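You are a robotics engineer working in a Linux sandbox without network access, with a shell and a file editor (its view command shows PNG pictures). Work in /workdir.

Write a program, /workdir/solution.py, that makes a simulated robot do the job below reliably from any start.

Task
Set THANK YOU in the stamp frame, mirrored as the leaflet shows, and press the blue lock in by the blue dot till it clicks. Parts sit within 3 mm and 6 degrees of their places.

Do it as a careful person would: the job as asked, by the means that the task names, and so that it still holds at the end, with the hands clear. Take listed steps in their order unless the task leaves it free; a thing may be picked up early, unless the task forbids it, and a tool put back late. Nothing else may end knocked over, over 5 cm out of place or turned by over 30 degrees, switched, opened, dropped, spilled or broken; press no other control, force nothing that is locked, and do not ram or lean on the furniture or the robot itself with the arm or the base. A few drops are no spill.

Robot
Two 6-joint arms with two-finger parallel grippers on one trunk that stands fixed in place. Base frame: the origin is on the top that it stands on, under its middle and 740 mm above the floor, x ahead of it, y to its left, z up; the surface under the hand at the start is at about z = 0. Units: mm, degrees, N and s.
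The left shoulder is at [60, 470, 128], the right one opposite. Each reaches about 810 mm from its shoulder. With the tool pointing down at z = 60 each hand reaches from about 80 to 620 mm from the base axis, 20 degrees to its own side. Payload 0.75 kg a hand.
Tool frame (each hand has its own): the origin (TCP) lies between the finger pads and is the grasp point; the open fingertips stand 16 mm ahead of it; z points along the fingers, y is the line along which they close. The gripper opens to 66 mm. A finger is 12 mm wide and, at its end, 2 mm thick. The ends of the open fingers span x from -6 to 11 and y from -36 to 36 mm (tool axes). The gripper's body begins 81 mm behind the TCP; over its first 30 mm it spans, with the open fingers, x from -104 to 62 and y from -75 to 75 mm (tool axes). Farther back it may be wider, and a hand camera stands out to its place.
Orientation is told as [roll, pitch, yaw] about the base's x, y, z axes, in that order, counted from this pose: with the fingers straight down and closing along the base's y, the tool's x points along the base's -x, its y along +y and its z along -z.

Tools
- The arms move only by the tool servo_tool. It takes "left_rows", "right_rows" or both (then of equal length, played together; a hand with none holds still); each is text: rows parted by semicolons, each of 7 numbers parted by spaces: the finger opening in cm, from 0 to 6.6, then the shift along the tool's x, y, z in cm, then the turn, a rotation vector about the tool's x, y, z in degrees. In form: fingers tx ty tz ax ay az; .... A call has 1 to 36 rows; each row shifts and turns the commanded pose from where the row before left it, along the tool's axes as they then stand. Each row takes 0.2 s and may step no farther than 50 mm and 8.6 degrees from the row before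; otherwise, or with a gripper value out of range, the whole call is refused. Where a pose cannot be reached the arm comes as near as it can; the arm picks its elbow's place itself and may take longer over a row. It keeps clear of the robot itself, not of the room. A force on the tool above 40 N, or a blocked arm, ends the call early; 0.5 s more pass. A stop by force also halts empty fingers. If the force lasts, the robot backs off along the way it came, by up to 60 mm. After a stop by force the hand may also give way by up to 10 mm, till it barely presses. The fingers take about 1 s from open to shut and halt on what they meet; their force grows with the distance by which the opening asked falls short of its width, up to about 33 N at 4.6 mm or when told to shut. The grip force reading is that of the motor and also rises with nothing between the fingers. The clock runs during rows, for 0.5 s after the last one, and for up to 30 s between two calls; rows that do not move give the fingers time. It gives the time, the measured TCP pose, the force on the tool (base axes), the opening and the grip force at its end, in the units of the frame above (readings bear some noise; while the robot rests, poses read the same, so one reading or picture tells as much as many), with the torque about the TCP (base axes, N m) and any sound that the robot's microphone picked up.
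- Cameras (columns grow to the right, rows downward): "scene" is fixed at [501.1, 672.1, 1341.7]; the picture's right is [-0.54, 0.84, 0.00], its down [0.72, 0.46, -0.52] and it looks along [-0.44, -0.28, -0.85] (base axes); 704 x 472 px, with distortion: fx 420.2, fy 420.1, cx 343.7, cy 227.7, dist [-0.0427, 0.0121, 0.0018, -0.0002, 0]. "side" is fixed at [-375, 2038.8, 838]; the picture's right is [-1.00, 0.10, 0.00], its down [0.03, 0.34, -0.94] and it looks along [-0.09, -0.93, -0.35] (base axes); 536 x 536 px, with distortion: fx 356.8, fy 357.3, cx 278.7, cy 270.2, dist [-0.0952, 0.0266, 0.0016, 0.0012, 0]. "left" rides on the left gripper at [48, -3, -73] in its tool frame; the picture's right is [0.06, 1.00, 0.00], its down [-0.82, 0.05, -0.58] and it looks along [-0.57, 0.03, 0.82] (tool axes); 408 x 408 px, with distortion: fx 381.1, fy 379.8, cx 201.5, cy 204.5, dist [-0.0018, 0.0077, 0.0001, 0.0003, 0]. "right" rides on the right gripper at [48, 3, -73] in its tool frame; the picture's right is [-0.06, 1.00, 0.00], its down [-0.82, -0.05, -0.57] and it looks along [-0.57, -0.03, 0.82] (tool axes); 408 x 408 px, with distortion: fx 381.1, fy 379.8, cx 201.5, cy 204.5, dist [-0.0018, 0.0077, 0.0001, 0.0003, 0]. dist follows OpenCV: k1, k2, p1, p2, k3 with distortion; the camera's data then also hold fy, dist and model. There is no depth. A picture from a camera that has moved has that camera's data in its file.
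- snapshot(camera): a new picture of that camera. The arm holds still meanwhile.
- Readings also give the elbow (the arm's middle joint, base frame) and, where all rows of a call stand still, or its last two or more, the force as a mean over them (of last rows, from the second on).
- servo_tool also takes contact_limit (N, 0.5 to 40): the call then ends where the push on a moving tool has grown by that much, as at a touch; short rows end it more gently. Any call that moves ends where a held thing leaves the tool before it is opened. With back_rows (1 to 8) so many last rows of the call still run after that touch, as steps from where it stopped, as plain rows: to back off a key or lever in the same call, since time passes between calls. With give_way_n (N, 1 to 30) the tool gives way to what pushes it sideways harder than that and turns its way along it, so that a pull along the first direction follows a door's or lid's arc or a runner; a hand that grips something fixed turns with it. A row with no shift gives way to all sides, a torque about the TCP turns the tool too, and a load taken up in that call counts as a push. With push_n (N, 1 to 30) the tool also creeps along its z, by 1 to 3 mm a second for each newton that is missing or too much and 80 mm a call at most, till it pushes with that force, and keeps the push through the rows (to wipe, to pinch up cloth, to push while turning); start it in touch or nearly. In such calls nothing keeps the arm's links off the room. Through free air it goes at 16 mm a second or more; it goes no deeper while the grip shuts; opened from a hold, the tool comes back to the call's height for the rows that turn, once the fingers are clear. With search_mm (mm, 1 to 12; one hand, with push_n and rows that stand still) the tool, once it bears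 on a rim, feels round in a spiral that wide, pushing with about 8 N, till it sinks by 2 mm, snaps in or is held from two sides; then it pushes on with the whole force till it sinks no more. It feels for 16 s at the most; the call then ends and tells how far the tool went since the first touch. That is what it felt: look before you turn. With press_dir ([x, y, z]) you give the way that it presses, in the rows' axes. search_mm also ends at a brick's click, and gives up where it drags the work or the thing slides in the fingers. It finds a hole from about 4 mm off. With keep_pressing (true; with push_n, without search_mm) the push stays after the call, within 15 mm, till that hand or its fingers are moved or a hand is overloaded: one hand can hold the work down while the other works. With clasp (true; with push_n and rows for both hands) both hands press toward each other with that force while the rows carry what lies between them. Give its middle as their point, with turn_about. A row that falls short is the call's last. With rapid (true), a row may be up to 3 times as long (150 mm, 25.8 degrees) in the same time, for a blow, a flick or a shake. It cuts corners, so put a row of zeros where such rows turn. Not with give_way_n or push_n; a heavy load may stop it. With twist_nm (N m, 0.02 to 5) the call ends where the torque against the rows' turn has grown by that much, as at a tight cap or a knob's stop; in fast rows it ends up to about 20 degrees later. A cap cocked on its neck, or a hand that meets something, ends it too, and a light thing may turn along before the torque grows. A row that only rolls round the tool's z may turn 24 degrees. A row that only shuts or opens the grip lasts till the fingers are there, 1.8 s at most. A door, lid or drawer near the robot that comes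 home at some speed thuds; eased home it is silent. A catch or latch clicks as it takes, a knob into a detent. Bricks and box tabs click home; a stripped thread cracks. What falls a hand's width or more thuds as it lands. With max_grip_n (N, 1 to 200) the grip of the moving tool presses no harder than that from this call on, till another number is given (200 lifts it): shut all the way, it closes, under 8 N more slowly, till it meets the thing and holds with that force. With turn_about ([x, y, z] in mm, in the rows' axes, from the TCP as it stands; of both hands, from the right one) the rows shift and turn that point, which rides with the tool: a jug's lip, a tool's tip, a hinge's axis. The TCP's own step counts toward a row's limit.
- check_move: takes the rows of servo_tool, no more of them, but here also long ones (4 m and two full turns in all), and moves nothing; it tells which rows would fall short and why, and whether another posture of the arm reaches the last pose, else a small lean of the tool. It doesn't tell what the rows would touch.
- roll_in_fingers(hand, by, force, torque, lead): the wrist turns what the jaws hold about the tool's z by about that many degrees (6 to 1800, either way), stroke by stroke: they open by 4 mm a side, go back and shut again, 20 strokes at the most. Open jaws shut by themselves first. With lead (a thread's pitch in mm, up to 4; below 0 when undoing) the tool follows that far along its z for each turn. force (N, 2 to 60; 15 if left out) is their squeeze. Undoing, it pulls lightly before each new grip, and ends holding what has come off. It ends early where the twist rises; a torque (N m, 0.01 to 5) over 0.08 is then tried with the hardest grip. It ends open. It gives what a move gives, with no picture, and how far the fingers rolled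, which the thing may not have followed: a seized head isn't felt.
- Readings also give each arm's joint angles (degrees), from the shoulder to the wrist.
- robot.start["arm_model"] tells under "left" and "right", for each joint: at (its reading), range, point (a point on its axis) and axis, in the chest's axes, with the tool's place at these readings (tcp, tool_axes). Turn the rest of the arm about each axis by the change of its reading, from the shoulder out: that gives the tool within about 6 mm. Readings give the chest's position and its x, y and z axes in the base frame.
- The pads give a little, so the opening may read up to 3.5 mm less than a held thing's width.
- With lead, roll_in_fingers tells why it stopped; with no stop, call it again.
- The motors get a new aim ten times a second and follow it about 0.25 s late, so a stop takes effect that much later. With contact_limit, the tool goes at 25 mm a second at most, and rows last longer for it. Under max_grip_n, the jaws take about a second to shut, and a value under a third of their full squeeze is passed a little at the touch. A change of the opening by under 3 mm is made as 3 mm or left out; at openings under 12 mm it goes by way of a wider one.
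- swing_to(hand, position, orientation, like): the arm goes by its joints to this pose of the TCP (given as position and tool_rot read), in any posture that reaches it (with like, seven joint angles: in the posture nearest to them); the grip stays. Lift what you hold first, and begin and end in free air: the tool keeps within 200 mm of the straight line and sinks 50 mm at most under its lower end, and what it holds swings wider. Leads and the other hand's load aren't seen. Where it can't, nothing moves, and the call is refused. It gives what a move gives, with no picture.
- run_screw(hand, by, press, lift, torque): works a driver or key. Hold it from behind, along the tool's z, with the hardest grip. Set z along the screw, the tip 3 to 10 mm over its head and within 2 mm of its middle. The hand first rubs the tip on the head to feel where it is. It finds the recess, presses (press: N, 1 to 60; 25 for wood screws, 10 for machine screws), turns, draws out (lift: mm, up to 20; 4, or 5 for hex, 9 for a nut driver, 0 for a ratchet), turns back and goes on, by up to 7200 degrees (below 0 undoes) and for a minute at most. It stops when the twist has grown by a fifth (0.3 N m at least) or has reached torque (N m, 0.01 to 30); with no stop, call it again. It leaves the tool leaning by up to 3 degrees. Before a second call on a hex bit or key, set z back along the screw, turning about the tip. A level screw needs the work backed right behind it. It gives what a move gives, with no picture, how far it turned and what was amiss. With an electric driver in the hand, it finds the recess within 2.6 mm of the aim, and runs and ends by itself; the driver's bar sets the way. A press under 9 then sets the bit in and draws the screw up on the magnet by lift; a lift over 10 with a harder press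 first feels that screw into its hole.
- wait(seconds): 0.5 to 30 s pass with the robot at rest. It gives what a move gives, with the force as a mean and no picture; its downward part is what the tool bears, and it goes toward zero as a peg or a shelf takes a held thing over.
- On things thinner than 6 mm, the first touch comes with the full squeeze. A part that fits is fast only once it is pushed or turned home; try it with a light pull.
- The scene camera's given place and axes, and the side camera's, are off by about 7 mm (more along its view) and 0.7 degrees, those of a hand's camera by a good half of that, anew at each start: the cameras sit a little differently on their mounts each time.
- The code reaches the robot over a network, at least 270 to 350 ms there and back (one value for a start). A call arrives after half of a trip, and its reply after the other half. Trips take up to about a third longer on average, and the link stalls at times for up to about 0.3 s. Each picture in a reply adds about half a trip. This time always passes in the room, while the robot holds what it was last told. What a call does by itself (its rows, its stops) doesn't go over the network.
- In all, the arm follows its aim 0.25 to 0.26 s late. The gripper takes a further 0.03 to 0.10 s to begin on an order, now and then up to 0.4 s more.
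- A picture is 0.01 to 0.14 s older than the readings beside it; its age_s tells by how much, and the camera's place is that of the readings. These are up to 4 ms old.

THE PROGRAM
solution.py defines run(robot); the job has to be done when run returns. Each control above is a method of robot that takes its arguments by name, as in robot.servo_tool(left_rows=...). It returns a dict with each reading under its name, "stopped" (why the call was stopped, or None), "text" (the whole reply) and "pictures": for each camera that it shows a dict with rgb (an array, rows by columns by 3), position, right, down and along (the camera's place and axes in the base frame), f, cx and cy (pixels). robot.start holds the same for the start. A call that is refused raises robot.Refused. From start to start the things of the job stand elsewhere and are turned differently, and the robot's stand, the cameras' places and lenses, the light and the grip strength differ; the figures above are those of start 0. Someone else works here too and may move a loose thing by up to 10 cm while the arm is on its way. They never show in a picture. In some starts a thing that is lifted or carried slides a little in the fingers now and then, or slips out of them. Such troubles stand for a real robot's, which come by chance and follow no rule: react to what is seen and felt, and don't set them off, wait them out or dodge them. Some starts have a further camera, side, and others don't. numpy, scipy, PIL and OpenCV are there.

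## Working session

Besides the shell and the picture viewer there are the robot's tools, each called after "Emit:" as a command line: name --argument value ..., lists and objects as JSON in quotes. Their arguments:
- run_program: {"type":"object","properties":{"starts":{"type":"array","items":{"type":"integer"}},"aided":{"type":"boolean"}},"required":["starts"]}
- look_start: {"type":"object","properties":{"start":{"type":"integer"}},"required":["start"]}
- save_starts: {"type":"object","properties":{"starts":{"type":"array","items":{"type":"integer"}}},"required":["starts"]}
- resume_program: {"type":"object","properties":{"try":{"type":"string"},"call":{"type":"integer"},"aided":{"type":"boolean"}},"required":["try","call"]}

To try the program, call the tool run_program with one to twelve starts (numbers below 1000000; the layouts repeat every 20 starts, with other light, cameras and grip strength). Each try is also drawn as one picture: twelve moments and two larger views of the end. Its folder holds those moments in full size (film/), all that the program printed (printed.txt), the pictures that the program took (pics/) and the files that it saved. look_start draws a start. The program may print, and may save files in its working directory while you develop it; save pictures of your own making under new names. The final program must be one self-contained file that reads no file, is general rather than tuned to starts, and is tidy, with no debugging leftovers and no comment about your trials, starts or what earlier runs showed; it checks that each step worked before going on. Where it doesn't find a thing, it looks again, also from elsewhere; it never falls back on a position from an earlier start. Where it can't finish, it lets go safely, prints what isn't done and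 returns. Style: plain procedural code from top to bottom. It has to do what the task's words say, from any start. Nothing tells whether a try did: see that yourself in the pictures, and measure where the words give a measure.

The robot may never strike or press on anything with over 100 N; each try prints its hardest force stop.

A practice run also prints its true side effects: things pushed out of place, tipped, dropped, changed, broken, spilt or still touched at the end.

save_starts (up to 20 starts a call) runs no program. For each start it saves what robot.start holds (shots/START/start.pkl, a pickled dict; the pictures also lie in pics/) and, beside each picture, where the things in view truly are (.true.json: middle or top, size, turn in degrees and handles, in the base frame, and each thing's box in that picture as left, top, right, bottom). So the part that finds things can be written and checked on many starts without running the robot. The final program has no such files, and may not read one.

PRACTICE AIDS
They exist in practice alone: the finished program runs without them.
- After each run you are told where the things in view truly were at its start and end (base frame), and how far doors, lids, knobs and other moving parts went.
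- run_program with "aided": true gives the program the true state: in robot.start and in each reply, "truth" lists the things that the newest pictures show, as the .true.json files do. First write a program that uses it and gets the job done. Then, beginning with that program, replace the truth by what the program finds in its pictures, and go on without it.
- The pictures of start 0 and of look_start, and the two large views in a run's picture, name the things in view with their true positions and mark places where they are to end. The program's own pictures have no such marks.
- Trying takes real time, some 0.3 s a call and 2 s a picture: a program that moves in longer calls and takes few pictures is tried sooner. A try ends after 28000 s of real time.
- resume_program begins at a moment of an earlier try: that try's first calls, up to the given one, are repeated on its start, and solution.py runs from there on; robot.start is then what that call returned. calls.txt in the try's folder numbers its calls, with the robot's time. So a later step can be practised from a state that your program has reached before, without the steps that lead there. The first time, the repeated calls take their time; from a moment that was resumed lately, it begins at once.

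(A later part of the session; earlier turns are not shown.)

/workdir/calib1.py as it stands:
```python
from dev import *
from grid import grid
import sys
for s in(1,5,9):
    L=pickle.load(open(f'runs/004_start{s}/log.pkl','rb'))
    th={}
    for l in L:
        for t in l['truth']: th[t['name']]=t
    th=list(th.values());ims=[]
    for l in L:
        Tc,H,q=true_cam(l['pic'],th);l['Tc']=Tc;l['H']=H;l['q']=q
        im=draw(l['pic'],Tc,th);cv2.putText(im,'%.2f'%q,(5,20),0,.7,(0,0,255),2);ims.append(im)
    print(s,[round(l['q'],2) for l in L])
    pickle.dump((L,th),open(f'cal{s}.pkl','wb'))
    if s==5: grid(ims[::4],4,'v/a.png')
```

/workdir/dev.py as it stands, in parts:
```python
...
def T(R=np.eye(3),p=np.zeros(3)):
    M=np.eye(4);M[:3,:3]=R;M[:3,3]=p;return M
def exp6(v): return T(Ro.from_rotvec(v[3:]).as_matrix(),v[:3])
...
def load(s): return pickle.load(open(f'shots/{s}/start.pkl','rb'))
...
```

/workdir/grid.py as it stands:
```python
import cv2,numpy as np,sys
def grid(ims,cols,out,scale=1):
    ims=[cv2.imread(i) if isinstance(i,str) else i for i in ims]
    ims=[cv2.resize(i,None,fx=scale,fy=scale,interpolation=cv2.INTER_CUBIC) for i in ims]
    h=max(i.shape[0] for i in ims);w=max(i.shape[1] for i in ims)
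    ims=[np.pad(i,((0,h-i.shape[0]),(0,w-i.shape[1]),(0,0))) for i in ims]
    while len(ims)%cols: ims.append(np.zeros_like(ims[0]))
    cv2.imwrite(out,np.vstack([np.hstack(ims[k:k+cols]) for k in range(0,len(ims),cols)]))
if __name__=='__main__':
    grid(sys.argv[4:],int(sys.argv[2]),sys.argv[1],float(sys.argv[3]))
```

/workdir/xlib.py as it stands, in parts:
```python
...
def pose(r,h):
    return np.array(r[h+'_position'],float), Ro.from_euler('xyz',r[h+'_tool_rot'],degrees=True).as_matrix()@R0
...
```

View /workdir/v/a.png

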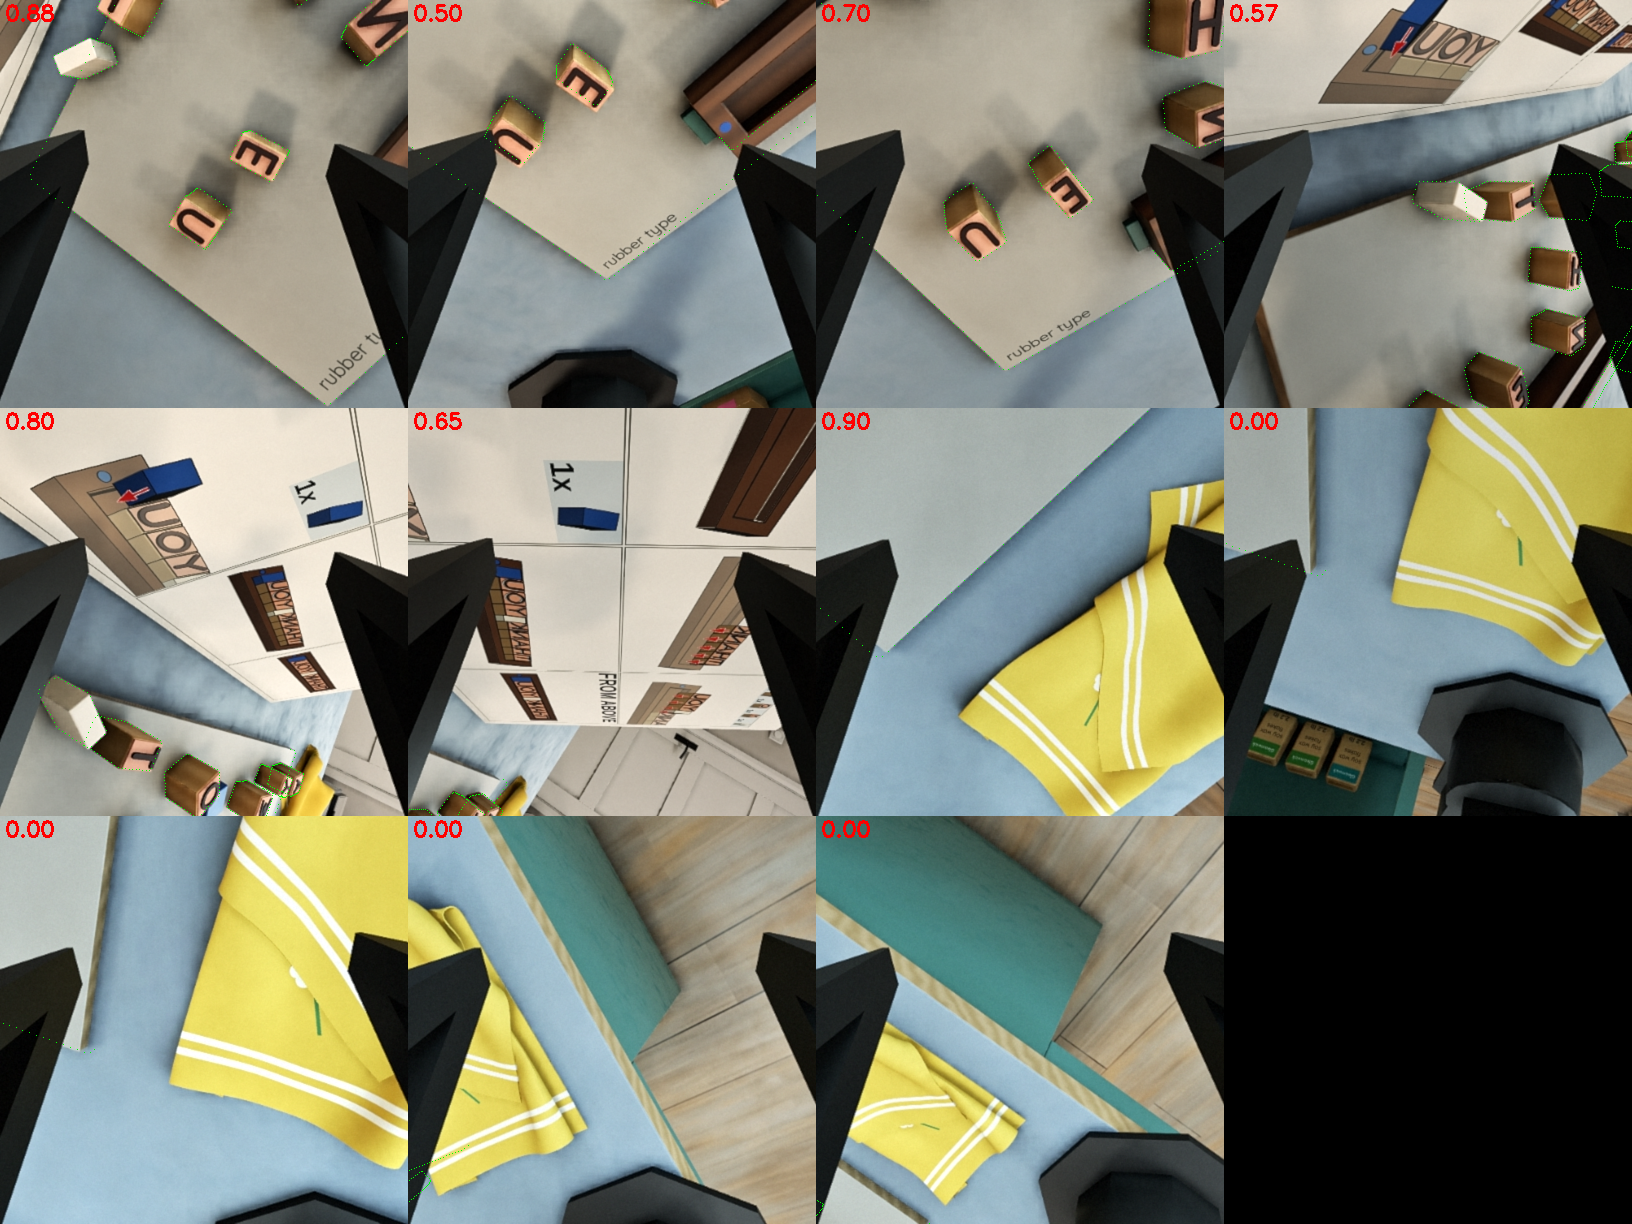

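```bash
cd /workdir; python - <<'E'
from dev import *
L=pickle.load(open(f'runs/004_start5/log.pkl','rb'))
for i,l in enumerate(L[:32]):
    h=l['h'];p,R=pose(l['r'],h);pc,Rc=l['cmd']
    print(i,h,pc.round(0),(p-pc).round(0),np.degrees(Ro.from_matrix(R@Rc.T).as_rotvec()).round(0),l['r'][h+'_joint angles'],l['r']['time_s'],[k for k in l['r'] if not k.startswith(('left_','right_','chest'))] if i<1 else '')
print(L[2]['r']['text'])
E
```

```text
0 left [360. 173. 167.] [-8. -4. 10.] [ 11.   1. -38.] [49.9, -3.8, 0.0, 108.6, -11.3, 49.1, 175.2] 6.8 ['stopped', 'text', 'time_s', 'left hand out of reach, approached as far as the arm can', "left joints allow a turn about the tool's z of"]
1 left [398. 118. 144.] [-47.  53.  33.] [ -8. -18. -58.] [49.9, -3.8, 0.0, 108.5, -11.2, 49.8, 175.1] 8.4 
2 left [416. 123. 136.] [-50.  34.  46.] [ -9. -19. -59.] [42.3, 13.8, 0.0, 81.3, 7.4, 82.4, 175.0] 11.0 
3 left [340. 153. 197.] [ 26.   3. -15.] [-15.  24. -81.] [42.3, 13.8, 0.0, 81.2, 7.4, 82.4, 175.2] 12.7 
4 left [297.  -7. 169.] [ 66. 162.  10.] [  3.  28. -94.] [42.3, 13.8, 0.0, 81.5, 8.0, 82.4, 175.3] 14.3 
5 left [330. 101. 172.] [35. 56.  7.] [ -25.   32. -109.] [42.3, 13.8, 0.0, 81.6, 7.6, 82.4, 175.3] 15.9 
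6 left [470. 198. 134.] [-103.  -47.   43.] [   1.  -23. -112.] [42.3, 16.5, 0.0, 78.2, 8.3, 85.2, 175.2] 17.6 
7 left [409. 257. 116.] [ 39. -79.  54.] [   1.  -23. -112.] [30.5, 17.6, 0.0, 79.7, 16.7, 72.3, 173.9] 19.6 
8 left [403.  56. 116.] [ 28. 132.  30.] [  -6.  -34. -125.] [30.6, 15.8, 0.0, 86.5, 16.6, 69.4, 174.9] 21.2 
9 left [273. 142. 163.] [293. 117.  32.] [  -6.  -34. -125.] [11.1, 17.7, 0.0, 84.7, 44.3, 51.9, 142.4] 23.8 
10 left [374. 166. 123.] [172.  38.  75.] [   6.  -47. -132.] [19.8, 21.3, 0.0, 74.1, 29.4, 60.2, 174.9] 25.9 
11 left [389. 133. 131.] [153.  74.  64.] [  10.  -62. -122.] [20.0, 21.7, 0.0, 72.8, 27.3, 63.3, 175.5] 27.7 
12 left [325.  22. 148.] [197. 277. -45.] [   9.  -62. -123.] [4.8, 15.9, 0.0, 112.2, 78.3, 42.5, 128.5] 30.1 
13 left [295. 192. 137.] [296.  83.  41.] [  17.  -67. -129.] [8.2, 20.5, 0.0, 86.5, 53.8, 46.9, 175.0] 32.3 
14 left [203.  44. 147.] [399. 353. -88.] [  16.  -67. -128.] [-6.5, 32.3, 0.0, 89.1, 58.6, 51.8, 152.6] 34.7 
15 left [336. 101. 126.] [192. 180. -37.] [  15.  -66. -129.] [12.8, 15.0, 0.0, 110.6, 62.3, 27.1, 168.2] 36.9 
16 left [329. 142. 140.] [215. 136. -13.] [  17.  -66. -132.] [18.0, 10.3, 0.0, 113.9, 79.4, 9.9, 171.4] 39.2 
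17 left [270.  45. 215.] [269. 252. -93.] [  22.  -72. -141.] [15.8, 9.3, 0.0, 115.9, 78.2, 10.8, 172.1] 40.8 
18 left [271.  61. 173.] [265. 234. -51.] [  62.  -48. -144.] [14.9, 9.2, 0.0, 116.1, 79.1, 13.6, 172.8] 42.4 
19 left [261. 125. 138.] [313. 115.  22.] [  61.  -50. -141.] [22.5, 13.7, 0.0, 106.6, 113.9, 4.8, 166.0] 45.1 
20 left [367.  63. 154.] [206. 176.   2.] [  66.  -94. -133.] [23.7, 13.7, 0.0, 106.6, 117.8, 1.9, 162.6] 46.7 
21 left [281.  78. 152.] [319. 178.  33.] [  72.  -78. -139.] [12.8, 17.2, 0.0, 101.4, 101.7, 26.8, 172.2] 48.8 
22 right [ 317. -181.  181.] [ -4. -41.  17.] [-8. -1. 42.] [47.5, -13.1, 0.0, 112.6, -6.3, 60.7, 175.3] 59.0 
23 right [356. -13. 197.] [ -44. -207.   -1.] [-12. -15.  47.] [47.7, -12.6, 0.0, 112.3, -5.8, 60.8, 175.4] 60.6 
24 right [321. -97. 137.] [  -1. -130.   51.] [-14.  -3.  74.] [45.5, -12.6, 0.0, 113.9, -5.2, 58.5, 175.1] 62.4 
25 right [343. -39. 197.] [ -23. -188.   -9.] [ -8. -12.  87.] [45.5, -12.7, 0.0, 113.9, -5.2, 58.5, 175.0] 64.0 
26 right [ 459. -140.  129.] [-133.  -84.   61.] [ 4.  7. 90.] [45.5, -12.3, 0.0, 113.7, -5.9, 57.2, 175.1] 65.6 
27 right [300. -85. 143.] [ -21. -295.   72.] [ 4.  7. 91.] [13.8, -26.3, 0.0, 118.7, 10.2, 83.7, 166.2] 68.0 
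28 right [ 337. -188.  115.] [  35. -158.   59.] [ 4.  6. 91.] [13.0, 0.1, 0.0, 101.9, 14.8, 84.4, 175.0] 70.1 
29 right [301. -62. 131.] [  62. -288.   42.] [27. 26. 93.] [13.0, -3.2, 0.0, 105.7, 14.4, 81.8, 175.1] 71.7 
30 right [287. -54. 136.] [  74. -296.   36.] [ 34.  20. 109.] [13.0, -3.4, 0.0, 105.9, 14.3, 81.7, 175.1] 73.4 
31 right [ 292. -253.  133.] [ 70. -97.  41.] [-13. -14. 126.] [12.9, -3.4, 0.0, 105.6, 14.3, 82.0, 175.2] 75.0 
time_s: 11.0
left_position: [366.1, 156.7, 181.2]
left_tool_rot: [7.1, 3.1, 133.7]
left_contact_force: [-13.6, 11.8, -7.0]
left_moment: [-0.15, -0.3, 0.0]
left_gripper_width: 66.0
left_gripper_force: 0.0
left_joint angles: [42.3, 13.8, 0.0, 81.3, 7.4, 82.4, 175.0]
left_elbow: [156.3, 383.0, 405.0]
right_position: [300.9, -330.6, 228.4]
right_tool_rot: [0.1, 0.6, -0.1]
right_contact_force: [5.5, 3.3, 1.9]
right_moment: [-0.11, 0.02, -0.05]
right_gripper_width: 66.0
right_gripper_force: 0.1
right_joint angles: [29.8, -14.9, 0.0, 105.9, 0.4, 89.6, 29.8]
right_elbow: [43.1, -480.1, 432.9]
left joints allow a turn about the tool's z of: [350.0, 0.0]
chest position: [-0.0, -0.0, 127.9]
chest axes: [[1.0, 0.0, 0.0], [0.0, 1.0, 0.0], [0.0, 0.0, 1.0]]
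```

```bash
cd /workdir
cat > xlib.py <<'E'
import numpy as np, os, pickle, time
from scipy.spatial.transform import Rotation as Ro
R0=np.diag([-1.,1,-1])
SIDE={'left':1,'right':-1}
L1,L2,L3,KINK=np.hypot(300,60),300.,200.,np.arctan2(60,300)
def Rz(a): c,s=np.cos(a),np.sin(a); return np.array([[c,-s,0],[s,c,0],[0,0,1.]])
def Ry(a): c,s=np.cos(a),np.sin(a); return np.array([[c,0,s],[0,1.,0],[-s,0,c]])
def shoulder(h): return np.array([60,470.*SIDE[h],128])
def fk(h,q):
    A=Rz(q[0]);F=A@Ry(q[1]+q[2]);R=F@Rz(q[3])@Ry(q[4])@Rz(q[5])
    return shoulder(h)+L1*(A@Ry(q[1]+KINK))[:,2]+L2*F[:,2]+L3*R[:,2],R
def ik(h,p,R):
    w=p-L3*R[:,2]-shoulder(h);d=np.linalg.norm(w)
    if d>L1+L2-0.1: return None
    a=np.arctan2(w[1],w[0]);b=np.arccos((d*d-L1*L1-L2*L2)/(2*L1*L2))
    u=np.arctan2(np.hypot(*w[:2]),w[2])-np.arctan2(L2*np.sin(b),L1+L2*np.cos(b))
    M=(Rz(a)@Ry(u+b)).T@R
    return np.array([a,u-KINK,b+KINK,np.arctan2(M[1,2],M[0,2]),np.arccos(M[2,2]),np.arctan2(M[2,1],-M[2,0])])
def joints(r,h):
    q=np.radians(r[h+'_joint angles'])[[0,1,3,4,5,6]];return q*np.array([-SIDE[h],1,1,-SIDE[h],1,-SIDE[h]])
def pose(r,h):
    return np.array(r[h+'_position'],float), Ro.from_euler('xyz',r[h+'_tool_rot'],degrees=True).as_matrix()@R0
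def ypr(yaw,pitch=0,roll=0):
    return Ro.from_euler('ZYX',[yaw,pitch,roll],degrees=True).as_matrix()@R0
def row(g,a,b):
    return '%.2f %.4f %.4f %.4f %.4f %.4f %.4f'%(g/10,*(a[1].T@(b[0]-a[0])/10),*np.degrees(Ro.from_matrix(a[1].T@b[1]).as_rotvec()))
class X:
    def __init__(s,robot):
        s.robot=robot; s.r=robot.start; s.cmd={h:pose(s.r,h) for h in SIDE}; s.g={h:s.r[h+'_gripper_width'] for h in SIDE}; s.log=[]; s.moves=[]
    def ok(s,h,p,R):
        q=ik(h,np.array(p,float),R)
        return q is not None and q[2]>np.radians(24) and abs(q[5])<np.radians(168) and np.radians(15)<q[4]<np.radians(122) and abs(q[3])<np.radians(100)
    def go(s,h,p,R=None,g=None,step=40,hold=0,quiet=False,line=False,**kw):
        p=np.array(p,float)
        if R is None: R=s.cmd[h][1]
        if g is None: g=s.g[h]
        if not s.ok(h,p,R): print('unreachable',p); return None
        q0,q1=ik(h,*s.cmd[h]),ik(h,p,R)
        for n in range(1,80):
            P=[fk(h,q0+(q1-q0)*k/n) for k in range(n+1)]
            P=[(s.cmd[h][0]+(p-s.cmd[h][0])*k/n,P[k][1]) if line else P[k] for k in range(n+1)]
            if all(np.linalg.norm(a[0]-b[0])<=step and Ro.from_matrix(a[1].T@b[1]).magnitude()<0.145 for a,b in zip(P,P[1:])): break
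        rows=[row(g,a,b) for a,b in zip(P,P[1:])]+['%.2f 0 0 0 0 0 0'%(g/10)]*hold
        r0=s.r
        for k in range(0,len(rows),36):
            r=s.r=s.robot.servo_tool(**{h+'_rows':';'.join(rows[k:k+36])},**kw)
        s.cmd[h]=(p,R); s.g[h]=g
        pm,Rm=pose(r,h)
        s.moves.append(dict(h=h,q0=q0,q1=q1,qa=joints(r0,h),qb=joints(r,h),pb=(pm,Rm),F=r[h+'_contact_force'],n=len(rows)))
        if not quiet: print(h,p.round(1),len(rows),'err',(pm-p).round(1),np.degrees(Ro.from_matrix(Rm@R.T).as_rotvec()).round(1),'F',r[h+'_contact_force'],'w',r[h+'_gripper_width'],r['stopped'],r['time_s'])
        extra=[l for l in r['text'].split('\n') if not l.startswith(('left_','right_','chest','time_s',h+' joints allow'))]
        if extra: print('   TEXT',extra)
        if r['stopped']: s.cmd[h]=(pm,Rm)
        return r
    def snap(s,h,tag=''):
        a=s.robot.snapshot(camera=h)
        s.log.append(dict(h=h,tag=tag,pic=a['pictures'][h],truth=a.get('truth'),cmd=s.cmd[h],r={k:v for k,v in s.r.items() if k not in('pictures','truth')}))
        return a
    def save(s):
        pickle.dump(s.log,open('log.pkl','wb'));pickle.dump(s.moves,open('moves.pkl','wb'))
def clear(p,R,zmin=70):
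    B=np.array([[x,y,z] for x in(-110,70) for y in(-78,78) for z in(-75,-160)]+[[x,y,16] for x in(-6,11) for y in(-36,36)],float)@R.T+p
    return B[:,2].min()>zmin and (B[:,0]-(515+B[:,2]*0.65)).max()<0
E
cat > e3.py <<'E'
def run(robot):
    x=X(robot); rng=np.random.default_rng(1)
    for h,o,sg in (('left','right',1),('right','left',-1)):
        x.go(o,[300,-330*sg,230],ypr(0),quiet=True)
        n=0; yaws=np.linspace(-200,90,24)*sg
        while n<24:
            tgt=np.array([rng.uniform(300,430),sg*rng.uniform(-60,170),20]); R=ypr(yaws[n]+rng.uniform(-15,15),rng.uniform(-20,35),rng.uniform(-15,15))
            al=R@np.array([-.574,0,.819]); p=tgt-al*rng.uniform(110,200)
            if not x.ok(h,p,R) or not clear(p,R,85) or p[0]<170: continue
            r=x.go(h,p,R,quiet=True,line=True)
            a=x.snap(h)
            n+=1
        p=np.array([290,10*sg,110.]);R=ypr(-90*sg)
        x.go(h,p,R,line=True,quiet=True)
        for d in [2,2,2,-2,-2,-2,-2,-2,-2,-2,-2,2,2,2,2,2,2,2,2,2]:
            p=p+[0,0,d];x.go(h,p,R,quiet=True)
        for k in range(20):
            p=p+rng.normal(0,4,3);R=Ro.from_rotvec(rng.normal(0,.01,3)).as_matrix()@R;x.go(h,p,R,quiet=True)
        x.go(h,[300,330*sg,230],ypr(-30*sg),quiet=True)
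    x.save()
E
python -c "
from xlib import *
from dev import load
d=load(0)
for h in SIDE: print(fk(h,joints(d,h))[0],pose(d,h)[0],np.degrees(ik(h,*pose(d,h))),np.degrees(joints(d,h)))
"; cat xlib.py e3.py > solution.py
```

```text
[346.93478039  73.0375333  226.88228784] [346.6  73.2 227.7] [-5.41304880e+01  2.96781717e+01  4.70766176e+01 -7.50937473e-02
  1.04164264e+02 -5.39446144e+01] [-5.41e+01  2.97e+01  4.72e+01 -1.00e-01  1.04e+02 -5.39e+01]
[ 361.2893412  -211.76380261  229.47978255] [ 361.  -212.3  229.6] [40.62843324  7.50723989 80.2006822  -0.11917593 92.92122221 40.62126782] [40.6  7.6 80.1  0.  92.9 40.5]
```

Emit:
run_program --starts '[1,5,9,13]' --aided true

```text
start 1: the program ran to its end; ended at 212 s after 182 calls; force stops 0; side effects: none; picture: runs/005_start1/film.png
truly, at the start (base frame, mm): letter u block middle [383.0, 224.0, 29.0], turned -175.0 degrees; letter o block middle [446.0, -190.0, 29.0], turned 15.0 degrees; letter y block middle [492.0, -1.0, 29.0], turned 155.0 degrees; spacer block middle [362.0, 29.0, 26.0], turned 95.0 degrees; letter k block middle [203.0, -79.0, 17.0], turned -8.0 degrees; letter n block middle [285.0, 293.0, 29.0], turned 28.0 degrees; letter a block middle [418.0, 134.0, 29.0], turned 23.0 degrees; letter h block middle [446.0, 187.0, 29.0], turned -34.0 degrees; letter t block middle [494.0, 100.0, 29.0], turned 12.0 degrees; type lock middle [456.0, 46.0, 20.0], turned 22.0 degrees; letter l block middle [360.0, -120.0, 29.0], turned -82.0 degrees; letter w block middle [435.0, -85.0, 29.0], turned -86.0 degrees; stamp frame middle [280.0, 30.0, 25.0], turned -90.0 degrees; type board middle [355.0, 30.0, 10.0], turned -90.0 degrees; letter e block middle [360.0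, 180.0, 29.0], turned -82.0 degrees; leaflet middle [625.0, 30.0, 133.0], turned -90.0 degrees
truly, at the end (base frame, mm): letter u block middle [383.0, 224.0, 29.0], turned -175.0 degrees; letter o block middle [446.0, -190.0, 29.0], turned 15.0 degrees; letter y block middle [492.0, -1.0, 29.0], turned 155.0 degrees; spacer block middle [362.0, 29.0, 26.0], turned 95.0 degrees; letter k block middle [203.0, -79.0, 17.0], turned -8.0 degrees; letter n block middle [285.0, 293.0, 29.0], turned 28.0 degrees; letter a block middle [418.0, 134.0, 29.0], turned 23.0 degrees; letter h block middle [446.0, 187.0, 29.0], turned -34.0 degrees; letter t block middle [494.0, 100.0, 29.0], turned 12.0 degrees; type lock middle [456.0, 46.0, 20.0], turned 22.0 degrees; yellow tea towel middle [363.0, -392.0, 8.0], its own corners [[211.0, -347.0, 1.0], [213.0, -478.0, 1.0], [258.0, -437.0, 6.0], [424.0, -284.0, 1.0]], 35% lying open; letter e block middle [360.0, 180.0, 29.0], turned -82.0 degrees; letter l block middle [360.0, -120.0, 29.0], turned -82.0 degrees; letter w block middle [435.0, -85.0, 29.0], turned -86.0 degrees; stamp frame middle [280.0, 30.0, 25.0], turned -90.0 degrees; type board middle [355.0, 30.0, 10.0], turned -90.0 degrees

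start 5: the program ran to its end; ended at 228 s after 182 calls; force stops 0; side effects: none; picture: runs/005_start5/film.png
truly, at the start (base frame, mm): letter u block middle [367.0, 235.0, 29.0], turned 93.0 degrees; letter o block middle [452.0, 51.0, 29.0], turned 38.0 degrees; letter y block middle [458.0, -136.0, 29.0], turned -5.0 degrees; spacer block middle [487.0, 196.0, 26.0], turned 144.0 degrees; letter k block middle [192.0, -115.0, 17.0], turned -164.0 degrees; letter n block middle [349.0, 90.0, 29.0], turned 167.0 degrees; letter a block middle [461.0, -180.0, 29.0], turned -168.0 degrees; letter h block middle [403.0, 86.0, 29.0], turned 70.0 degrees; letter t block middle [476.0, 151.0, 29.0], turned 180.0 degrees; type lock middle [433.0, -10.0, 20.0], turned 113.0 degrees; letter e block middle [360.0, 180.0, 29.0], turned -82.0 degrees; letter l block middle [360.0, -120.0, 29.0], turned -82.0 degrees; letter w block middle [435.0, -85.0, 29.0], turned -86.0 degrees; stamp frame middle [280.0, 30.0, 25.0], turned -90.0 degrees; type board middle [355.0, 30.0, 10.0], turned -90.0 degrees; yellow tea towel middle [363.0, -392.0, 8.0], its own corners [[211.0, -347.0, 1.0], [213.0, -478.0, 1.0], [258.0, -437.0, 6.0], [424.0, -284.0, 1.0]], 35% lying open
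truly, at the end (base frame, mm): letter u block middle [367.0, 235.0, 29.0], turned 93.0 degrees; letter o block middle [452.0, 51.0, 29.0], turned 38.0 degrees; letter y block middle [458.0, -136.0, 29.0], turned -5.0 degrees; spacer block middle [487.0, 196.0, 26.0], turned 144.0 degrees; letter k block middle [192.0, -115.0, 17.0], turned -164.0 degrees; letter n block middle [349.0, 90.0, 29.0], turned 167.0 degrees; letter a block middle [461.0, -180.0, 29.0], turned -168.0 degrees; letter h block middle [403.0, 86.0, 29.0], turned 70.0 degrees; letter t block middle [476.0, 151.0, 29.0], turned 180.0 degrees; type lock middle [433.0, -10.0, 20.0], turned 113.0 degrees; yellow tea towel middle [363.0, -392.0, 8.0], its own corners [[211.0, -347.0, 1.0], [213.0, -478.0, 1.0], [258.0, -437.0, 6.0], [424.0, -284.0, 1.0]], 35% lying open; letter e block middle [360.0, 180.0, 29.0], turned -82.0 degrees; letter l block middle [360.0, -120.0, 29.0], turned -82.0 degrees; letter w block middle [435.0, -85.0, 29.0], turned -86.0 degrees; stamp frame middle [280.0, 30.0, 25.0], turned -90.0 degrees; type board middle [355.0, 30.0, 10.0], turned -90.0 degrees

start 9: the program ran to its end; ended at 215 s after 182 calls; force stops 0; side effects: none; picture: runs/005_start9/film.png
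truly, at the start (base frame, mm): letter u block middle [450.0, 31.0, 29.0], turned -83.0 degrees; letter o block middle [409.0, -187.0, 29.0], turned -58.0 degrees; letter y block middle [490.0, 83.0, 29.0], turned -20.0 degrees; spacer block middle [388.0, 129.0, 26.0], turned 80.0 degrees; letter k block middle [247.0, -219.0, 29.0], turned -96.0 degrees; letter n block middle [283.0, 212.0, 29.0], turned 108.0 degrees; letter a block middle [471.0, -134.0, 29.0], turned 27.0 degrees; letter h block middle [477.0, -25.0, 29.0], turned -80.0 degrees; letter t block middle [390.0, 58.0, 29.0], turned -30.0 degrees; type lock middle [423.0, -46.0, 20.0], turned -93.0 degrees; letter e block middle [360.0, 180.0, 29.0], turned -82.0 degrees; stamp frame middle [280.0, 30.0, 25.0], turned -90.0 degrees; type board middle [355.0, 30.0, 10.0], turned -90.0 degrees; letter l block middle [360.0, -120.0, 29.0], turned -82.0 degrees; letter w block middle [435.0, -85.0, 29.0], turned -86.0 degrees; leaflet middle [623.0, 49.0, 133.0], turned -91.0 degrees
truly, at the end (base frame, mm): letter u block middle [450.0, 31.0, 29.0], turned -83.0 degrees; letter o block middle [409.0, -187.0, 29.0], turned -58.0 degrees; letter y block middle [490.0, 83.0, 29.0], turned -20.0 degrees; spacer block middle [388.0, 129.0, 26.0], turned 80.0 degrees; letter k block middle [247.0, -219.0, 29.0], turned -96.0 degrees; letter n block middle [283.0, 212.0, 29.0], turned 108.0 degrees; letter a block middle [471.0, -134.0, 29.0], turned 27.0 degrees; letter h block middle [477.0, -25.0, 29.0], turned -80.0 degrees; letter t block middle [390.0, 58.0, 29.0], turned -30.0 degrees; type lock middle [423.0, -46.0, 20.0], turned -93.0 degrees; yellow tea towel middle [363.0, -392.0, 8.0],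 its own corners [[211.0, -347.0, 1.0], [213.0, -478.0, 1.0], [258.0, -437.0, 6.0], [424.0, -284.0, 1.0]], 35% lying open; letter e block middle [360.0, 180.0, 29.0], turned -82.0 degrees; letter l block middle [360.0, -120.0, 29.0], turned -82.0 degrees; letter w block middle [435.0, -85.0, 29.0], turned -86.0 degrees; stamp frame middle [280.0, 30.0, 25.0], turned -90.0 degrees; type board middle [355.0, 30.0, 10.0], turned -90.0 degrees

start 13: the program ran to its end; ended at 228 s after 182 calls; force stops 0; side effects: none; picture: runs/005_start13/film.png
truly, at the start (base frame, mm): letter u block middle [355.0, 245.0, 29.0], turned -86.0 degrees; letter o block middle [432.0, -208.0, 29.0], turned -95.0 degrees; letter y block middle [486.0, 49.0, 29.0], turned 89.0 degrees; spacer block middle [363.0, 38.0, 26.0], turned -166.0 degrees; letter k block middle [276.0, -217.0, 29.0], turned 130.0 degrees; letter n block middle [350.0, 129.0, 29.0], turned -168.0 degrees; letter a block middle [458.0, -132.0, 29.0], turned -5.0 degrees; letter h block middle [487.0, 129.0, 29.0], turned 106.0 degrees; letter t block middle [440.0, 130.0, 29.0], turned 166.0 degrees; type lock middle [392.0, 82.0, 20.0], turned -118.0 degrees; letter l block middle [360.0, -120.0, 29.0], turned -82.0 degrees; letter e block middle [360.0, 180.0, 29.0], turned -82.0 degrees; letter w block middle [435.0, -85.0, 29.0], turned -86.0 degrees; stamp frame middle [280.0, 30.0, 25.0], turned -90.0 degrees; type board middle [355.0, 30.0, 10.0], turned -90.0 degrees; yellow tea towel middle [363.0, -392.0, 8.0], its own corners [[211.0, -347.0, 1.0], [213.0, -478.0, 1.0], [258.0, -437.0, 6.0], [424.0, -284.0, 1.0]], 35% lying open
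truly, at the end (base frame, mm): letter u block middle [355.0, 245.0, 29.0], turned -86.0 degrees; letter o block middle [432.0, -208.0, 29.0], turned -95.0 degrees; letter y block middle [486.0, 49.0, 29.0], turned 89.0 degrees; spacer block middle [363.0, 38.0, 26.0], turned -166.0 degrees; letter k block middle [276.0, -217.0, 29.0], turned 130.0 degrees; letter n block middle [350.0, 129.0, 29.0], turned -168.0 degrees; letter a block middle [458.0, -132.0, 29.0], turned -5.0 degrees; letter h block middle [487.0, 129.0, 29.0], turned 106.0 degrees; letter t block middle [440.0, 130.0, 29.0], turned 166.0 degrees; type lock middle [392.0, 82.0, 20.0], turned -118.0 degrees; yellow tea towel middle [363.0, -392.0, 8.0], its own corners [[211.0, -347.0, 1.0], [213.0, -478.0, 1.0], [258.0, -437.0, 6.0], [424.0, -284.0, 1.0]], 35% lying open; letter e block middle [360.0, 180.0, 29.0], turned -82.0 degrees; letter l block middle [360.0, -120.0, 29.0], turned -82.0 degrees; letter w block middle [435.0, -85.0, 29.0], turned -86.0 degrees; stamp frame middle [280.0, 30.0, 25.0], turned -90.0 degrees; type board middle [355.0, 30.0, 10.0], turned -90.0 degrees
```

```bash
cd /workdir; sed -i 's/for s in(1,5,9)/for s in(1,5,9,13)/; s/004_start/005_start/; s/print(s,\[round.*/print(s,np.round([l["q"] for l in L],1))/' calib1.py; python calib1.py; python - <<'E'
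from dev import *
np.set_printoptions(linewidth=200,suppress=True)
M=pickle.load(open('runs/005_start5/moves.pkl','rb'))
for m in [m for m in M if m['h']=='left'][:66]:
    from xlib import ik
    qb=(m['qb']+ik(m['h'],*m['pb']))/2
    print(m['n'],'dcmd',np.degrees(m['q1']-m['q0']).round(1),'err',np.degrees(qb-m['q1']).round(2),'q1',round(np.degrees(m['q1'][1])))
E
```

```text
1 [0.9 0.4 0.3 0.9 0.8 0.5 0.5 0.4 0.8 0.7 0.5 0.8 0.8 0.4 0.7 0.5 0.9 0.8
 0.7 0.4 0.8 0.8 0.9 0.7 0.5 0.4 0.8 0.7 0.5 0.3 0.5 0.5 0.3 0.4 0.8 0.7
 0.8 0.8 0.7 0.7 0.8 0.8 0.4 0.8 0.7 0.5 0.3 0.8]
5 [0.9 0.4 0.4 0.9 0.8 0.5 0.5 0.3 0.5 0.6 0.5 0.8 0.6 0.4 0.7 0.7 0.9 0.3
 0.7 0.6 0.7 0.8 0.9 0.7 0.4 0.5 0.9 0.4 0.6 0.7 0.4 0.8 0.4 0.3 0.9 0.8
 0.9 0.8 0.8 0.7 0.9 0.7 0.5 0.9 0.8 0.5 0.4 0.9]
9 [0.8 0.3 0.3 0.3 0.3 0.5 0.4 0.3 0.5 0.7 0.6 0.6 0.6 0.4 0.6 0.8 0.9 0.3
 0.3 0.9 0.4 0.9 0.9 0.8 0.3 0.5 0.8 0.8 0.5 0.5 0.4 0.5 0.4 0.4 0.9 0.8
 0.4 0.8 0.9 0.7 0.9 0.8 0.4 0.9 0.8 0.5 0.3 0.8]
13 [0.9 0.5 0.5 0.9 0.9 0.5 0.5 0.7 0.9 0.8 0.7 0.8 0.7 0.4 0.3 0.5 0.9 0.4
 0.7 0.9 0.7 0.8 0.8 0.8 0.5 0.3 0.8 0.7 0.7 0.5 0.4 0.4 0.3 0.4 0.8 0.8
 0.9 0.8 0.8 0.8 0.9 0.8 0.4 0.9 0.8 0.9 0.8 0.9]
27 dcmd [ -3.9  -8.1  28.5  24.4 -46.3 192.4] err [-0.2   1.07 -0.3  -0.02  0.13 -0.6 ] q1 2
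5 dcmd [  2.1  36.3 -56.  -12.8  48.   -0.7] err [-0.21 -0.53  0.67  0.32 -0.49 -0.09] q1 38
4 dcmd [ -7.9 -16.5  20.2  13.3  -5.2 -34.4] err [ 0.32  1.81 -0.79 -0.35  0.03  0.46] q1 21
4 dcmd [-10.   12.8 -14.4   3.7  -7.2 -24.6] err [ 0.24 -0.65  0.99  0.08  0.29  0.33] q1 34
2 dcmd [  4.1   8.7 -13.9  -7.7   5.7  -0.7] err [-0.15 -0.46  0.6   0.39 -0.1   0.36] q1 43
7 dcmd [ 38.7   0.    2.2 -40.3   4.4  23.4] err [-0.01 -0.36  0.36  0.06 -0.07 -0.04] q1 43
3 dcmd [ -2.6 -28.2  48.8  12.3 -28.7 -13.3] err [ 0.48  1.78 -0.99 -0.69  0.37  0.63] q1 15
5 dcmd [-14.   29.8 -49.7  -4.2  25.2 -33.5] err [ 0.16 -0.4   0.52  0.25  0.34 -0.01] q1 45
4 dcmd [-17.2 -23.1  32.1  27.9   5.6 -16. ] err [ 0.5   1.7  -1.01 -0.43 -0.19  0.58] q1 21
5 dcmd [ 18.1  -1.6   7.9 -16.2 -19.9  -8.1] err [-0.17  1.56 -0.56  0.26  0.25  0.19] q1 20
3 dcmd [  7.4   4.4  -6.7 -17.6  -1.3  16.5] err [-0.1  -0.55  0.43  0.15  0.37 -0.31] q1 24
4 dcmd [-22.6  12.8 -26.2  22.4  21.4 -43.3] err [-0.05 -0.62  0.4   0.11 -0.03  0.18] q1 37
4 dcmd [ 11.9 -30.8  49.7  -6.9 -21.5 -11.3] err [-0.33  1.52 -1.06  0.2   0.44  0.21] q1 6
4 dcmd [-16.5   9.4 -14.9  -2.8   1.1 -15.1] err [ 0.41 -0.67  0.5   0.48  0.06  0.27] q1 16
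3 dcmd [ 15.5  11.5 -13.4  -5.4  11.4   8.6] err [-0.   -1.01  1.06  0.28 -0.76 -0.08] q1 27
3 dcmd [  1.2   4.8  -8.6  -0.5  18.5 -19.3] err [-0.07 -0.63  0.51  0.11 -0.31  0.24] q1 32
4 dcmd [ -6.4  11.  -32.7 -14.4  15.9 -27.3] err [ 0.19 -0.82  1.29  0.44 -0.34  0.37] q1 43
5 dcmd [-11.1 -28.7  51.7  27.1 -40.5 -21.6] err [ 0.    1.53 -1.15 -0.11  0.48  0.16] q1 14
3 dcmd [  3.4   0.4   6.4  -2.5   1.2 -16.1] err [-0.03  0.77 -0.3   0.08 -0.16  0.3 ] q1 14
5 dcmd [ 19.4  12.6 -16.6 -33.   -3.9  25.6] err [-0.01 -0.9   0.77  0.44  0.24 -0.07] q1 27
4 dcmd [-18.1 -10.8  11.3  29.   -1.2 -27. ] err [ 0.34  1.72 -0.89 -0.41  0.41  0.29] q1 16
4 dcmd [ 13.9 -10.6  11.8 -18.1  -3.2  -9.3] err [-0.4   1.18 -0.56  0.63  0.17  0.08] q1 6
3 dcmd [-11.6  12.   -8.8   8.2 -12.7 -13.7] err [ 0.22 -0.82  0.48 -0.12  0.58  0.35] q1 18
5 dcmd [ 24.1  13.7 -17.9 -15.7  16.4   0.7] err [-0.09 -0.36  0.11  0.12  0.19  0.3 ] q1 31
23 dcmd [-30.8   2.2  -5.1  29.7   6.7 145.3] err [ 0.13 -0.25  0.13  0.1   0.09 -0.58] q1 34
1 dcmd [ 0.  -0.1 -0.3  0.   0.3  0. ] err [ 0.04 -0.12  0.27  0.21 -0.1  -0.43] q1 34
1 dcmd [ 0.  -0.1 -0.3  0.   0.3  0. ] err [ 0.05 -0.03  0.33  0.19 -0.13 -0.36] q1 34
1 dcmd [ 0.  -0.  -0.3  0.   0.3  0. ] err [ 0.03 -0.    0.56  0.21 -0.3  -0.38] q1 34
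1 dcmd [ 0.   0.   0.3  0.  -0.3  0. ] err [ 0.02 -0.04  0.14  0.21  0.12 -0.39] q1 34
1 dcmd [ 0.   0.1  0.3  0.  -0.3  0. ] err [ 0.01 -0.06 -0.2   0.21  0.32 -0.35] q1 34
1 dcmd [ 0.   0.1  0.3  0.  -0.3  0. ] err [-0.04 -0.14 -0.44  0.21  0.36 -0.35] q1 34
1 dcmd [ 0.   0.1  0.3  0.  -0.3  0. ] err [-0.04 -0.13 -0.79  0.19  0.57 -0.35] q1 34
1 dcmd [ 0.   0.1  0.3  0.  -0.3  0. ] err [-0.04 -0.13 -0.95  0.19  0.56 -0.35] q1 34
1 dcmd [ 0.   0.1  0.3  0.  -0.3  0. ] err [-0.04 -0.22 -0.73  0.19  0.48 -0.3 ] q1 34
1 dcmd [ 0.   0.1  0.3  0.  -0.3  0. ] err [-0.06 -0.27 -0.69  0.24  0.36 -0.33] q1 34
1 dcmd [ 0.   0.1  0.3  0.  -0.3  0. ] err [-0.05 -0.25 -0.78  0.21  0.4  -0.32] q1 34
1 dcmd [ 0.  -0.1 -0.3  0.   0.3  0. ] err [-0.05 -0.21 -0.44  0.21  0.01 -0.32] q1 34
1 dcmd [ 0.  -0.1 -0.3  0.   0.3  0. ] err [-0.07 -0.13 -0.16  0.24 -0.04 -0.33] q1 34
1 dcmd [ 0.  -0.1 -0.3  0.   0.3  0. ] err [-0.05 -0.06  0.12  0.21 -0.27 -0.32] q1 34
1 dcmd [ 0.  -0.1 -0.3  0.   0.3  0. ] err [-0.04  0.01  0.14  0.21  0.11 -0.3 ] q1 34
1 dcmd [ 0.  -0.1 -0.3  0.   0.3  0. ] err [-0.04  0.09  0.29  0.26  0.09 -0.3 ] q1 34
1 dcmd [ 0.  -0.1 -0.3  0.   0.3  0. ] err [-0.06  0.11  0.47  0.26 -0.11 -0.32] q1 34
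1 dcmd [ 0.  -0.1 -0.3  0.   0.3  0. ] err [-0.05  0.16  0.64  0.28 -0.23 -0.31] q1 34
1 dcmd [ 0.  -0.  -0.3  0.   0.3  0. ] err [-0.05  0.23  0.18  0.26  0.01 -0.31] q1 34
1 dcmd [ 0.  -0.  -0.3  0.   0.4  0. ] err [-0.05  0.26  0.23  0.28  0.08 -0.31] q1 33
1 dcmd [-0.3 -1.6  3.3 -0.3 -2.3 -0.1] err [ 0.11  1.94 -0.96  0.43  0.71 -0.14] q1 32
1 dcmd [-0.5  0.7 -2.6  0.7  1.2 -0.9] err [ 0.21  1.18  0.35 -0.01 -0.04  0.37] q1 33
1 dcmd [-0.  -0.4  0.9 -0.2 -0.5  0.4] err [ 0.13  1.55 -0.71  0.31  0.44 -0.26] q1 32
1 dcmd [ 0.3  0.9 -0.9 -0.2  0.1  0.4] err [-0.16  0.61  0.19  0.55  0.16 -0.4 ] q1 33
1 dcmd [-0.1 -1.1  3.2 -0.3 -2.7  0.7] err [-0.03  1.76 -0.98  0.25  0.68 -0.21] q1 32
1 dcmd [-0.  -0.6  0.3  0.1 -0.3 -0.2] err [ 0.    1.95 -0.76  0.17  0.51  0.07] q1 31
1 dcmd [-0.1 -3.4  6.3 -0.6 -3.   0. ] err [ 0.06  2.13 -1.25  0.67  0.87 -0.01] q1 28
1 dcmd [-0.7 -1.5  1.8  0.1 -0.6 -0.9] err [ 0.03  1.69 -0.52  0.44  0.17 -0.24] q1 27
1 dcmd [-0.5 -1.2  1.8  0.6 -1.3 -0.5] err [ 0.15  2.04 -1.01  0.19  0.64 -0.12] q1 25
1 dcmd [-0.2 -0.7  1.1  0.1  0.1 -0.4] err [ 0.19  1.51 -0.4   0.15 -0.17  0.18] q1 25
1 dcmd [-0.3 -1.2  0.6  0.3  0.3 -0.3] err [ 0.17  1.85 -0.79  0.19  0.07 -0.01] q1 23
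1 dcmd [-0.   0.5 -0.9 -0.8  0.6  0.1] err [ 0.01  1.31  0.06  0.74 -0.31 -0.34] q1 24
1 dcmd [ 0.1 -0.1  0.4  0.7  0.3  0.4] err [-0.05  1.41 -0.37  0.17 -0.18 -0.56] q1 24
1 dcmd [-0.6 -0.1  1.2  1.  -1.5 -1.6] err [ 0.21  1.51 -0.55  0.04  0.18 -0.  ] q1 24
1 dcmd [-0.2  0.4  0.   0.  -0.7  0.4] err [ 0.17  1.06 -0.49  0.14  0.32 -0.4 ] q1 24
1 dcmd [-0.3  0.5 -0.4 -0.4  0.7 -0.2] err [ 0.14  0.61 -0.13  0.52 -0.08 -0.2 ] q1 25
1 dcmd [ 0.1  1.1 -2.3 -0.2  1.3 -0.8] err [ 0.01 -0.35  0.07  0.64  0.2   0.1 ] q1 26
1 dcmd [-1.3 -0.7  2.   0.9 -1.3 -1.2] err [ 0.1   0.55 -1.13  0.43  0.57  0.13] q1 25
1 dcmd [ 0.1 -0.8  1.2  0.2 -1.  -0.4] err [-0.11  1.34 -0.94  0.4   0.51  0.05] q1 24
1 dcmd [-0.1  1.4 -2.9 -0.4  1.9  0.2] err [ 0.05 -0.09  0.9   0.48 -0.65 -0.21] q1 26
11 dcmd [ 38.  -41.   30.1  -1.   13.3 -21.9] err [ 0.27  0.69 -0.13 -0.3  -0.56  0.83] q1 -15
```

```bash
cd /workdir; cat > calib2.py <<'E'
from dev import *
from xlib import *
np.set_printoptions(linewidth=200,suppress=True)
def nomcam(h):
    s=SIDE[h];R=np.array([[0.0597*s,0.9982,0],[-0.8171,0.0489*s,-0.5745],[-0.5735,0.0343*s,0.8185]]).T
    u,_,vt=np.linalg.svd(R);return T(u@vt,[47.7,-3.1*s,-73.4])
def log6(M): return np.r_[M[:3,3],Ro.from_matrix(M[:3,:3]).as_rotvec()]
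def qread(r,h):
    return (joints(r,h)+ik(h,*pose(r,h)))/2
def model(h,q,x,mode):
    p,R=fk(h,q)
    dq=x[:6].copy()
    if mode>=1:
        # gravity-like terms
        A=Rz(q[0]);e=L1*np.sin(q[1]+KINK);f=L2*np.sin(q[1]+q[2]);t=L3*(A.T@R)[0,2]
        dq[1]+=x[12]*(e*1.+f*.6+t*.25)/500; dq[2]+=x[13]*(f*.6+t*.25)/200; dq[4]+=x[14]*t/200
        dq[3]+=x[15]*(A.T@R)[1,2]
    p,R=fk(h,q+dq)
    M=T(R,p)
    if mode>=2: M=exp6(x[16:22])@M
    return M@nomcam(h)@exp6(x[6:12])
if __name__=='__main__':
  for s in(1,5,9,13):
    L,th=pickle.load(open(f'cal{s}.pkl','rb'))
    for h in SIDE:
        G=[l for l in L if l['h']==h and l['q']>0.72]
        for mode in(0,1):
            def res(x):
                o=[]
                for l in G:
                    e=log6(np.linalg.inv(l['Tc'])@model(h,qread(l['r'],h),x,mode))
                    C=np.linalg.inv(l['H']+np.eye(6)*1e-6)*20+np.diag([.7]*3+[.003]*3)**2
                    o+=list(np.linalg.cholesky(np.linalg.inv(C)).T@e)
                return np.r_[o,x[:6]/0.1,x[6:9]/5,x[9:12]/.03,x[12:16]/.05,x[16:19]/10,x[19:]/.03]
            f=least_squares(res,np.zeros(22),loss='soft_l1',f_scale=2,x_scale='jac')
            x=f.x;E=np.array([log6(np.linalg.inv(l['Tc'])@model(h,qread(l['r'],h),x,mode)) for l in G])
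            print(s,h,len(G),mode,'cost %.0f'%f.cost,'dq',np.degrees(x[:6]).round(1),'cam',x[6:9].round(1),np.degrees(x[9:12]).round(1),'g',np.degrees(x[12:16]).round(1),'med',np.median(abs(E[:,:3]),0).round(1),np.degrees(np.median(abs(E[:,3:]),0)).round(2))
E
python calib2.py
```

```text
1 left 12 0 cost 18 dq [ 0.5 -0.2  0.3 -0.1  0.4  1.5] cam [-1.7 -1.4  2.2] [0.  0.1 0.5] g [0. 0. 0. 0.] med [0.9 0.4 0.4] [0.24 0.2  0.09]
1 left 12 1 cost 13 dq [ 0.5  0.8  0.4 -0.2  0.4  1.6] cam [-1.4 -0.  -0.1] [-0.2  0.   0.3] g [-1.  -0.1 -1.   0.8] med [0.7 0.6 0.4] [0.17 0.15 0.13]
1 right 11 0 cost 16 dq [-0.1 -0.1 -0.2 -0.5  0.6 -1.9] cam [-2.3 -0.1 -2.5] [ 0.3 -0.   0. ] g [0. 0. 0. 0.] med [1.6 0.9 0.5] [0.17 0.21 0.15]
1 right 11 1 cost 12 dq [-0.1  0.8  0.3 -0.4  0.7 -2. ] cam [-2.4  0.4 -4.4] [ 0.1 -0.1  0. ] g [-0.8 -0.7 -0.3  0.9] med [0.9 0.8 0.7] [0.14 0.12 0.09]
5 left 8 0 cost 29 dq [-0.1  1.2 -1.3  3.6  2.7 -0.1] cam [-1.9 -0.9 -4.8] [-0.1  0.3  0.4] g [0. 0. 0. 0.] med [2.2 1.6 1. ] [0.32 0.52 0.1 ]
5 left 8 1 cost 19 dq [-0.2  2.9 -3.9  3.7  2.9 -0.2] cam [-1.4  0.9 -7.8] [-0.3  0.2  0.3] g [-1.4  2.6 -1.3  1.2] med [1.9 0.8 0.3] [0.19 0.31 0.16]
5 right 14 0 cost 17 dq [ 0.2  0.4 -0.6 -1.3  1.1  0. ] cam [-2.7  0.8  6.6] [ 0.1 -0.1  0.2] g [0. 0. 0. 0.] med [1.2 0.7 0.4] [0.11 0.23 0.1 ]
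5 right 14 1 cost 11 dq [ 0.2  1.1 -0.6 -1.3  1.1  0. ] cam [-2.7  1.5  5.4] [ 0.1 -0.1  0.2] g [-0.7  0.  -0.   0.9] med [0.9 0.7 0.2] [0.1  0.22 0.07]
9 left 7 0 cost 4 dq [-0.1 -0.2  0.2  0.  -0.2 -4.6] cam [-0.   4.8  0.2] [ 0.2  0.1 -0.4] g [0. 0. 0. 0.] med [0.6 0.3 0.3] [0.15 0.11 0.06]
9 left 7 1 cost 4 dq [-0.1 -0.3  0.3 -0.  -0.2 -4.6] cam [-0.1  5.   0.3] [ 0.1  0.1 -0.4] g [ 0.1 -0.  -0.4  0.2] med [0.4 0.3 0.2] [0.12 0.16 0.02]
9 right 11 0 cost 18 dq [ 0.7 -0.4  1.1 -0.6 -2.5 -1.2] cam [-4.   3.3  5.9] [-0.2 -0.   0.3] g [0. 0. 0. 0.] med [0.6 0.7 0.8] [0.21 0.17 0.12]
9 right 11 1 cost 15 dq [ 0.7 -0.3  2.5 -0.7 -2.6 -1.2] cam [-4.1  3.9  5.2] [-0.2 -0.   0.3] g [ 0.1 -1.5 -0.   0.7] med [0.7 0.7 0.4] [0.14 0.19 0.1 ]
13 left 12 0 cost 14 dq [-0.   0.3 -0.9  0.6  1.5 -1.9] cam [-3.3 -1.3 -1.7] [-0.2 -0.1  0.1] g [0. 0. 0. 0.] med [1.  0.5 0.4] [0.18 0.14 0.03]
13 left 12 1 cost 12 dq [-0.   0.9 -1.3  0.6  1.5 -1.9] cam [-3.3 -0.8 -2.9] [-0.3 -0.1  0.1] g [-0.6  0.3 -0.6  0.4] med [1.  0.5 0.3] [0.16 0.12 0.09]
13 right 15 0 cost 21 dq [-2.  -0.7  0.6  5.2  0.3  1.8] cam [-2.6  2.4  0. ] [ 0.1 -0.1  0.4] g [0. 0. 0. 0.] med [0.7 0.7 0.4] [0.15 0.14 0.08]
13 right 15 1 cost 19 dq [-2.  -0.8 -0.1  5.2  0.2  1.8] cam [-2.6  2.8 -0.5] [ 0.1 -0.1  0.4] g [ 0.1  0.8 -0.4  0.3] med [0.8 0.9 0.3] [0.23 0.14 0.09]
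```

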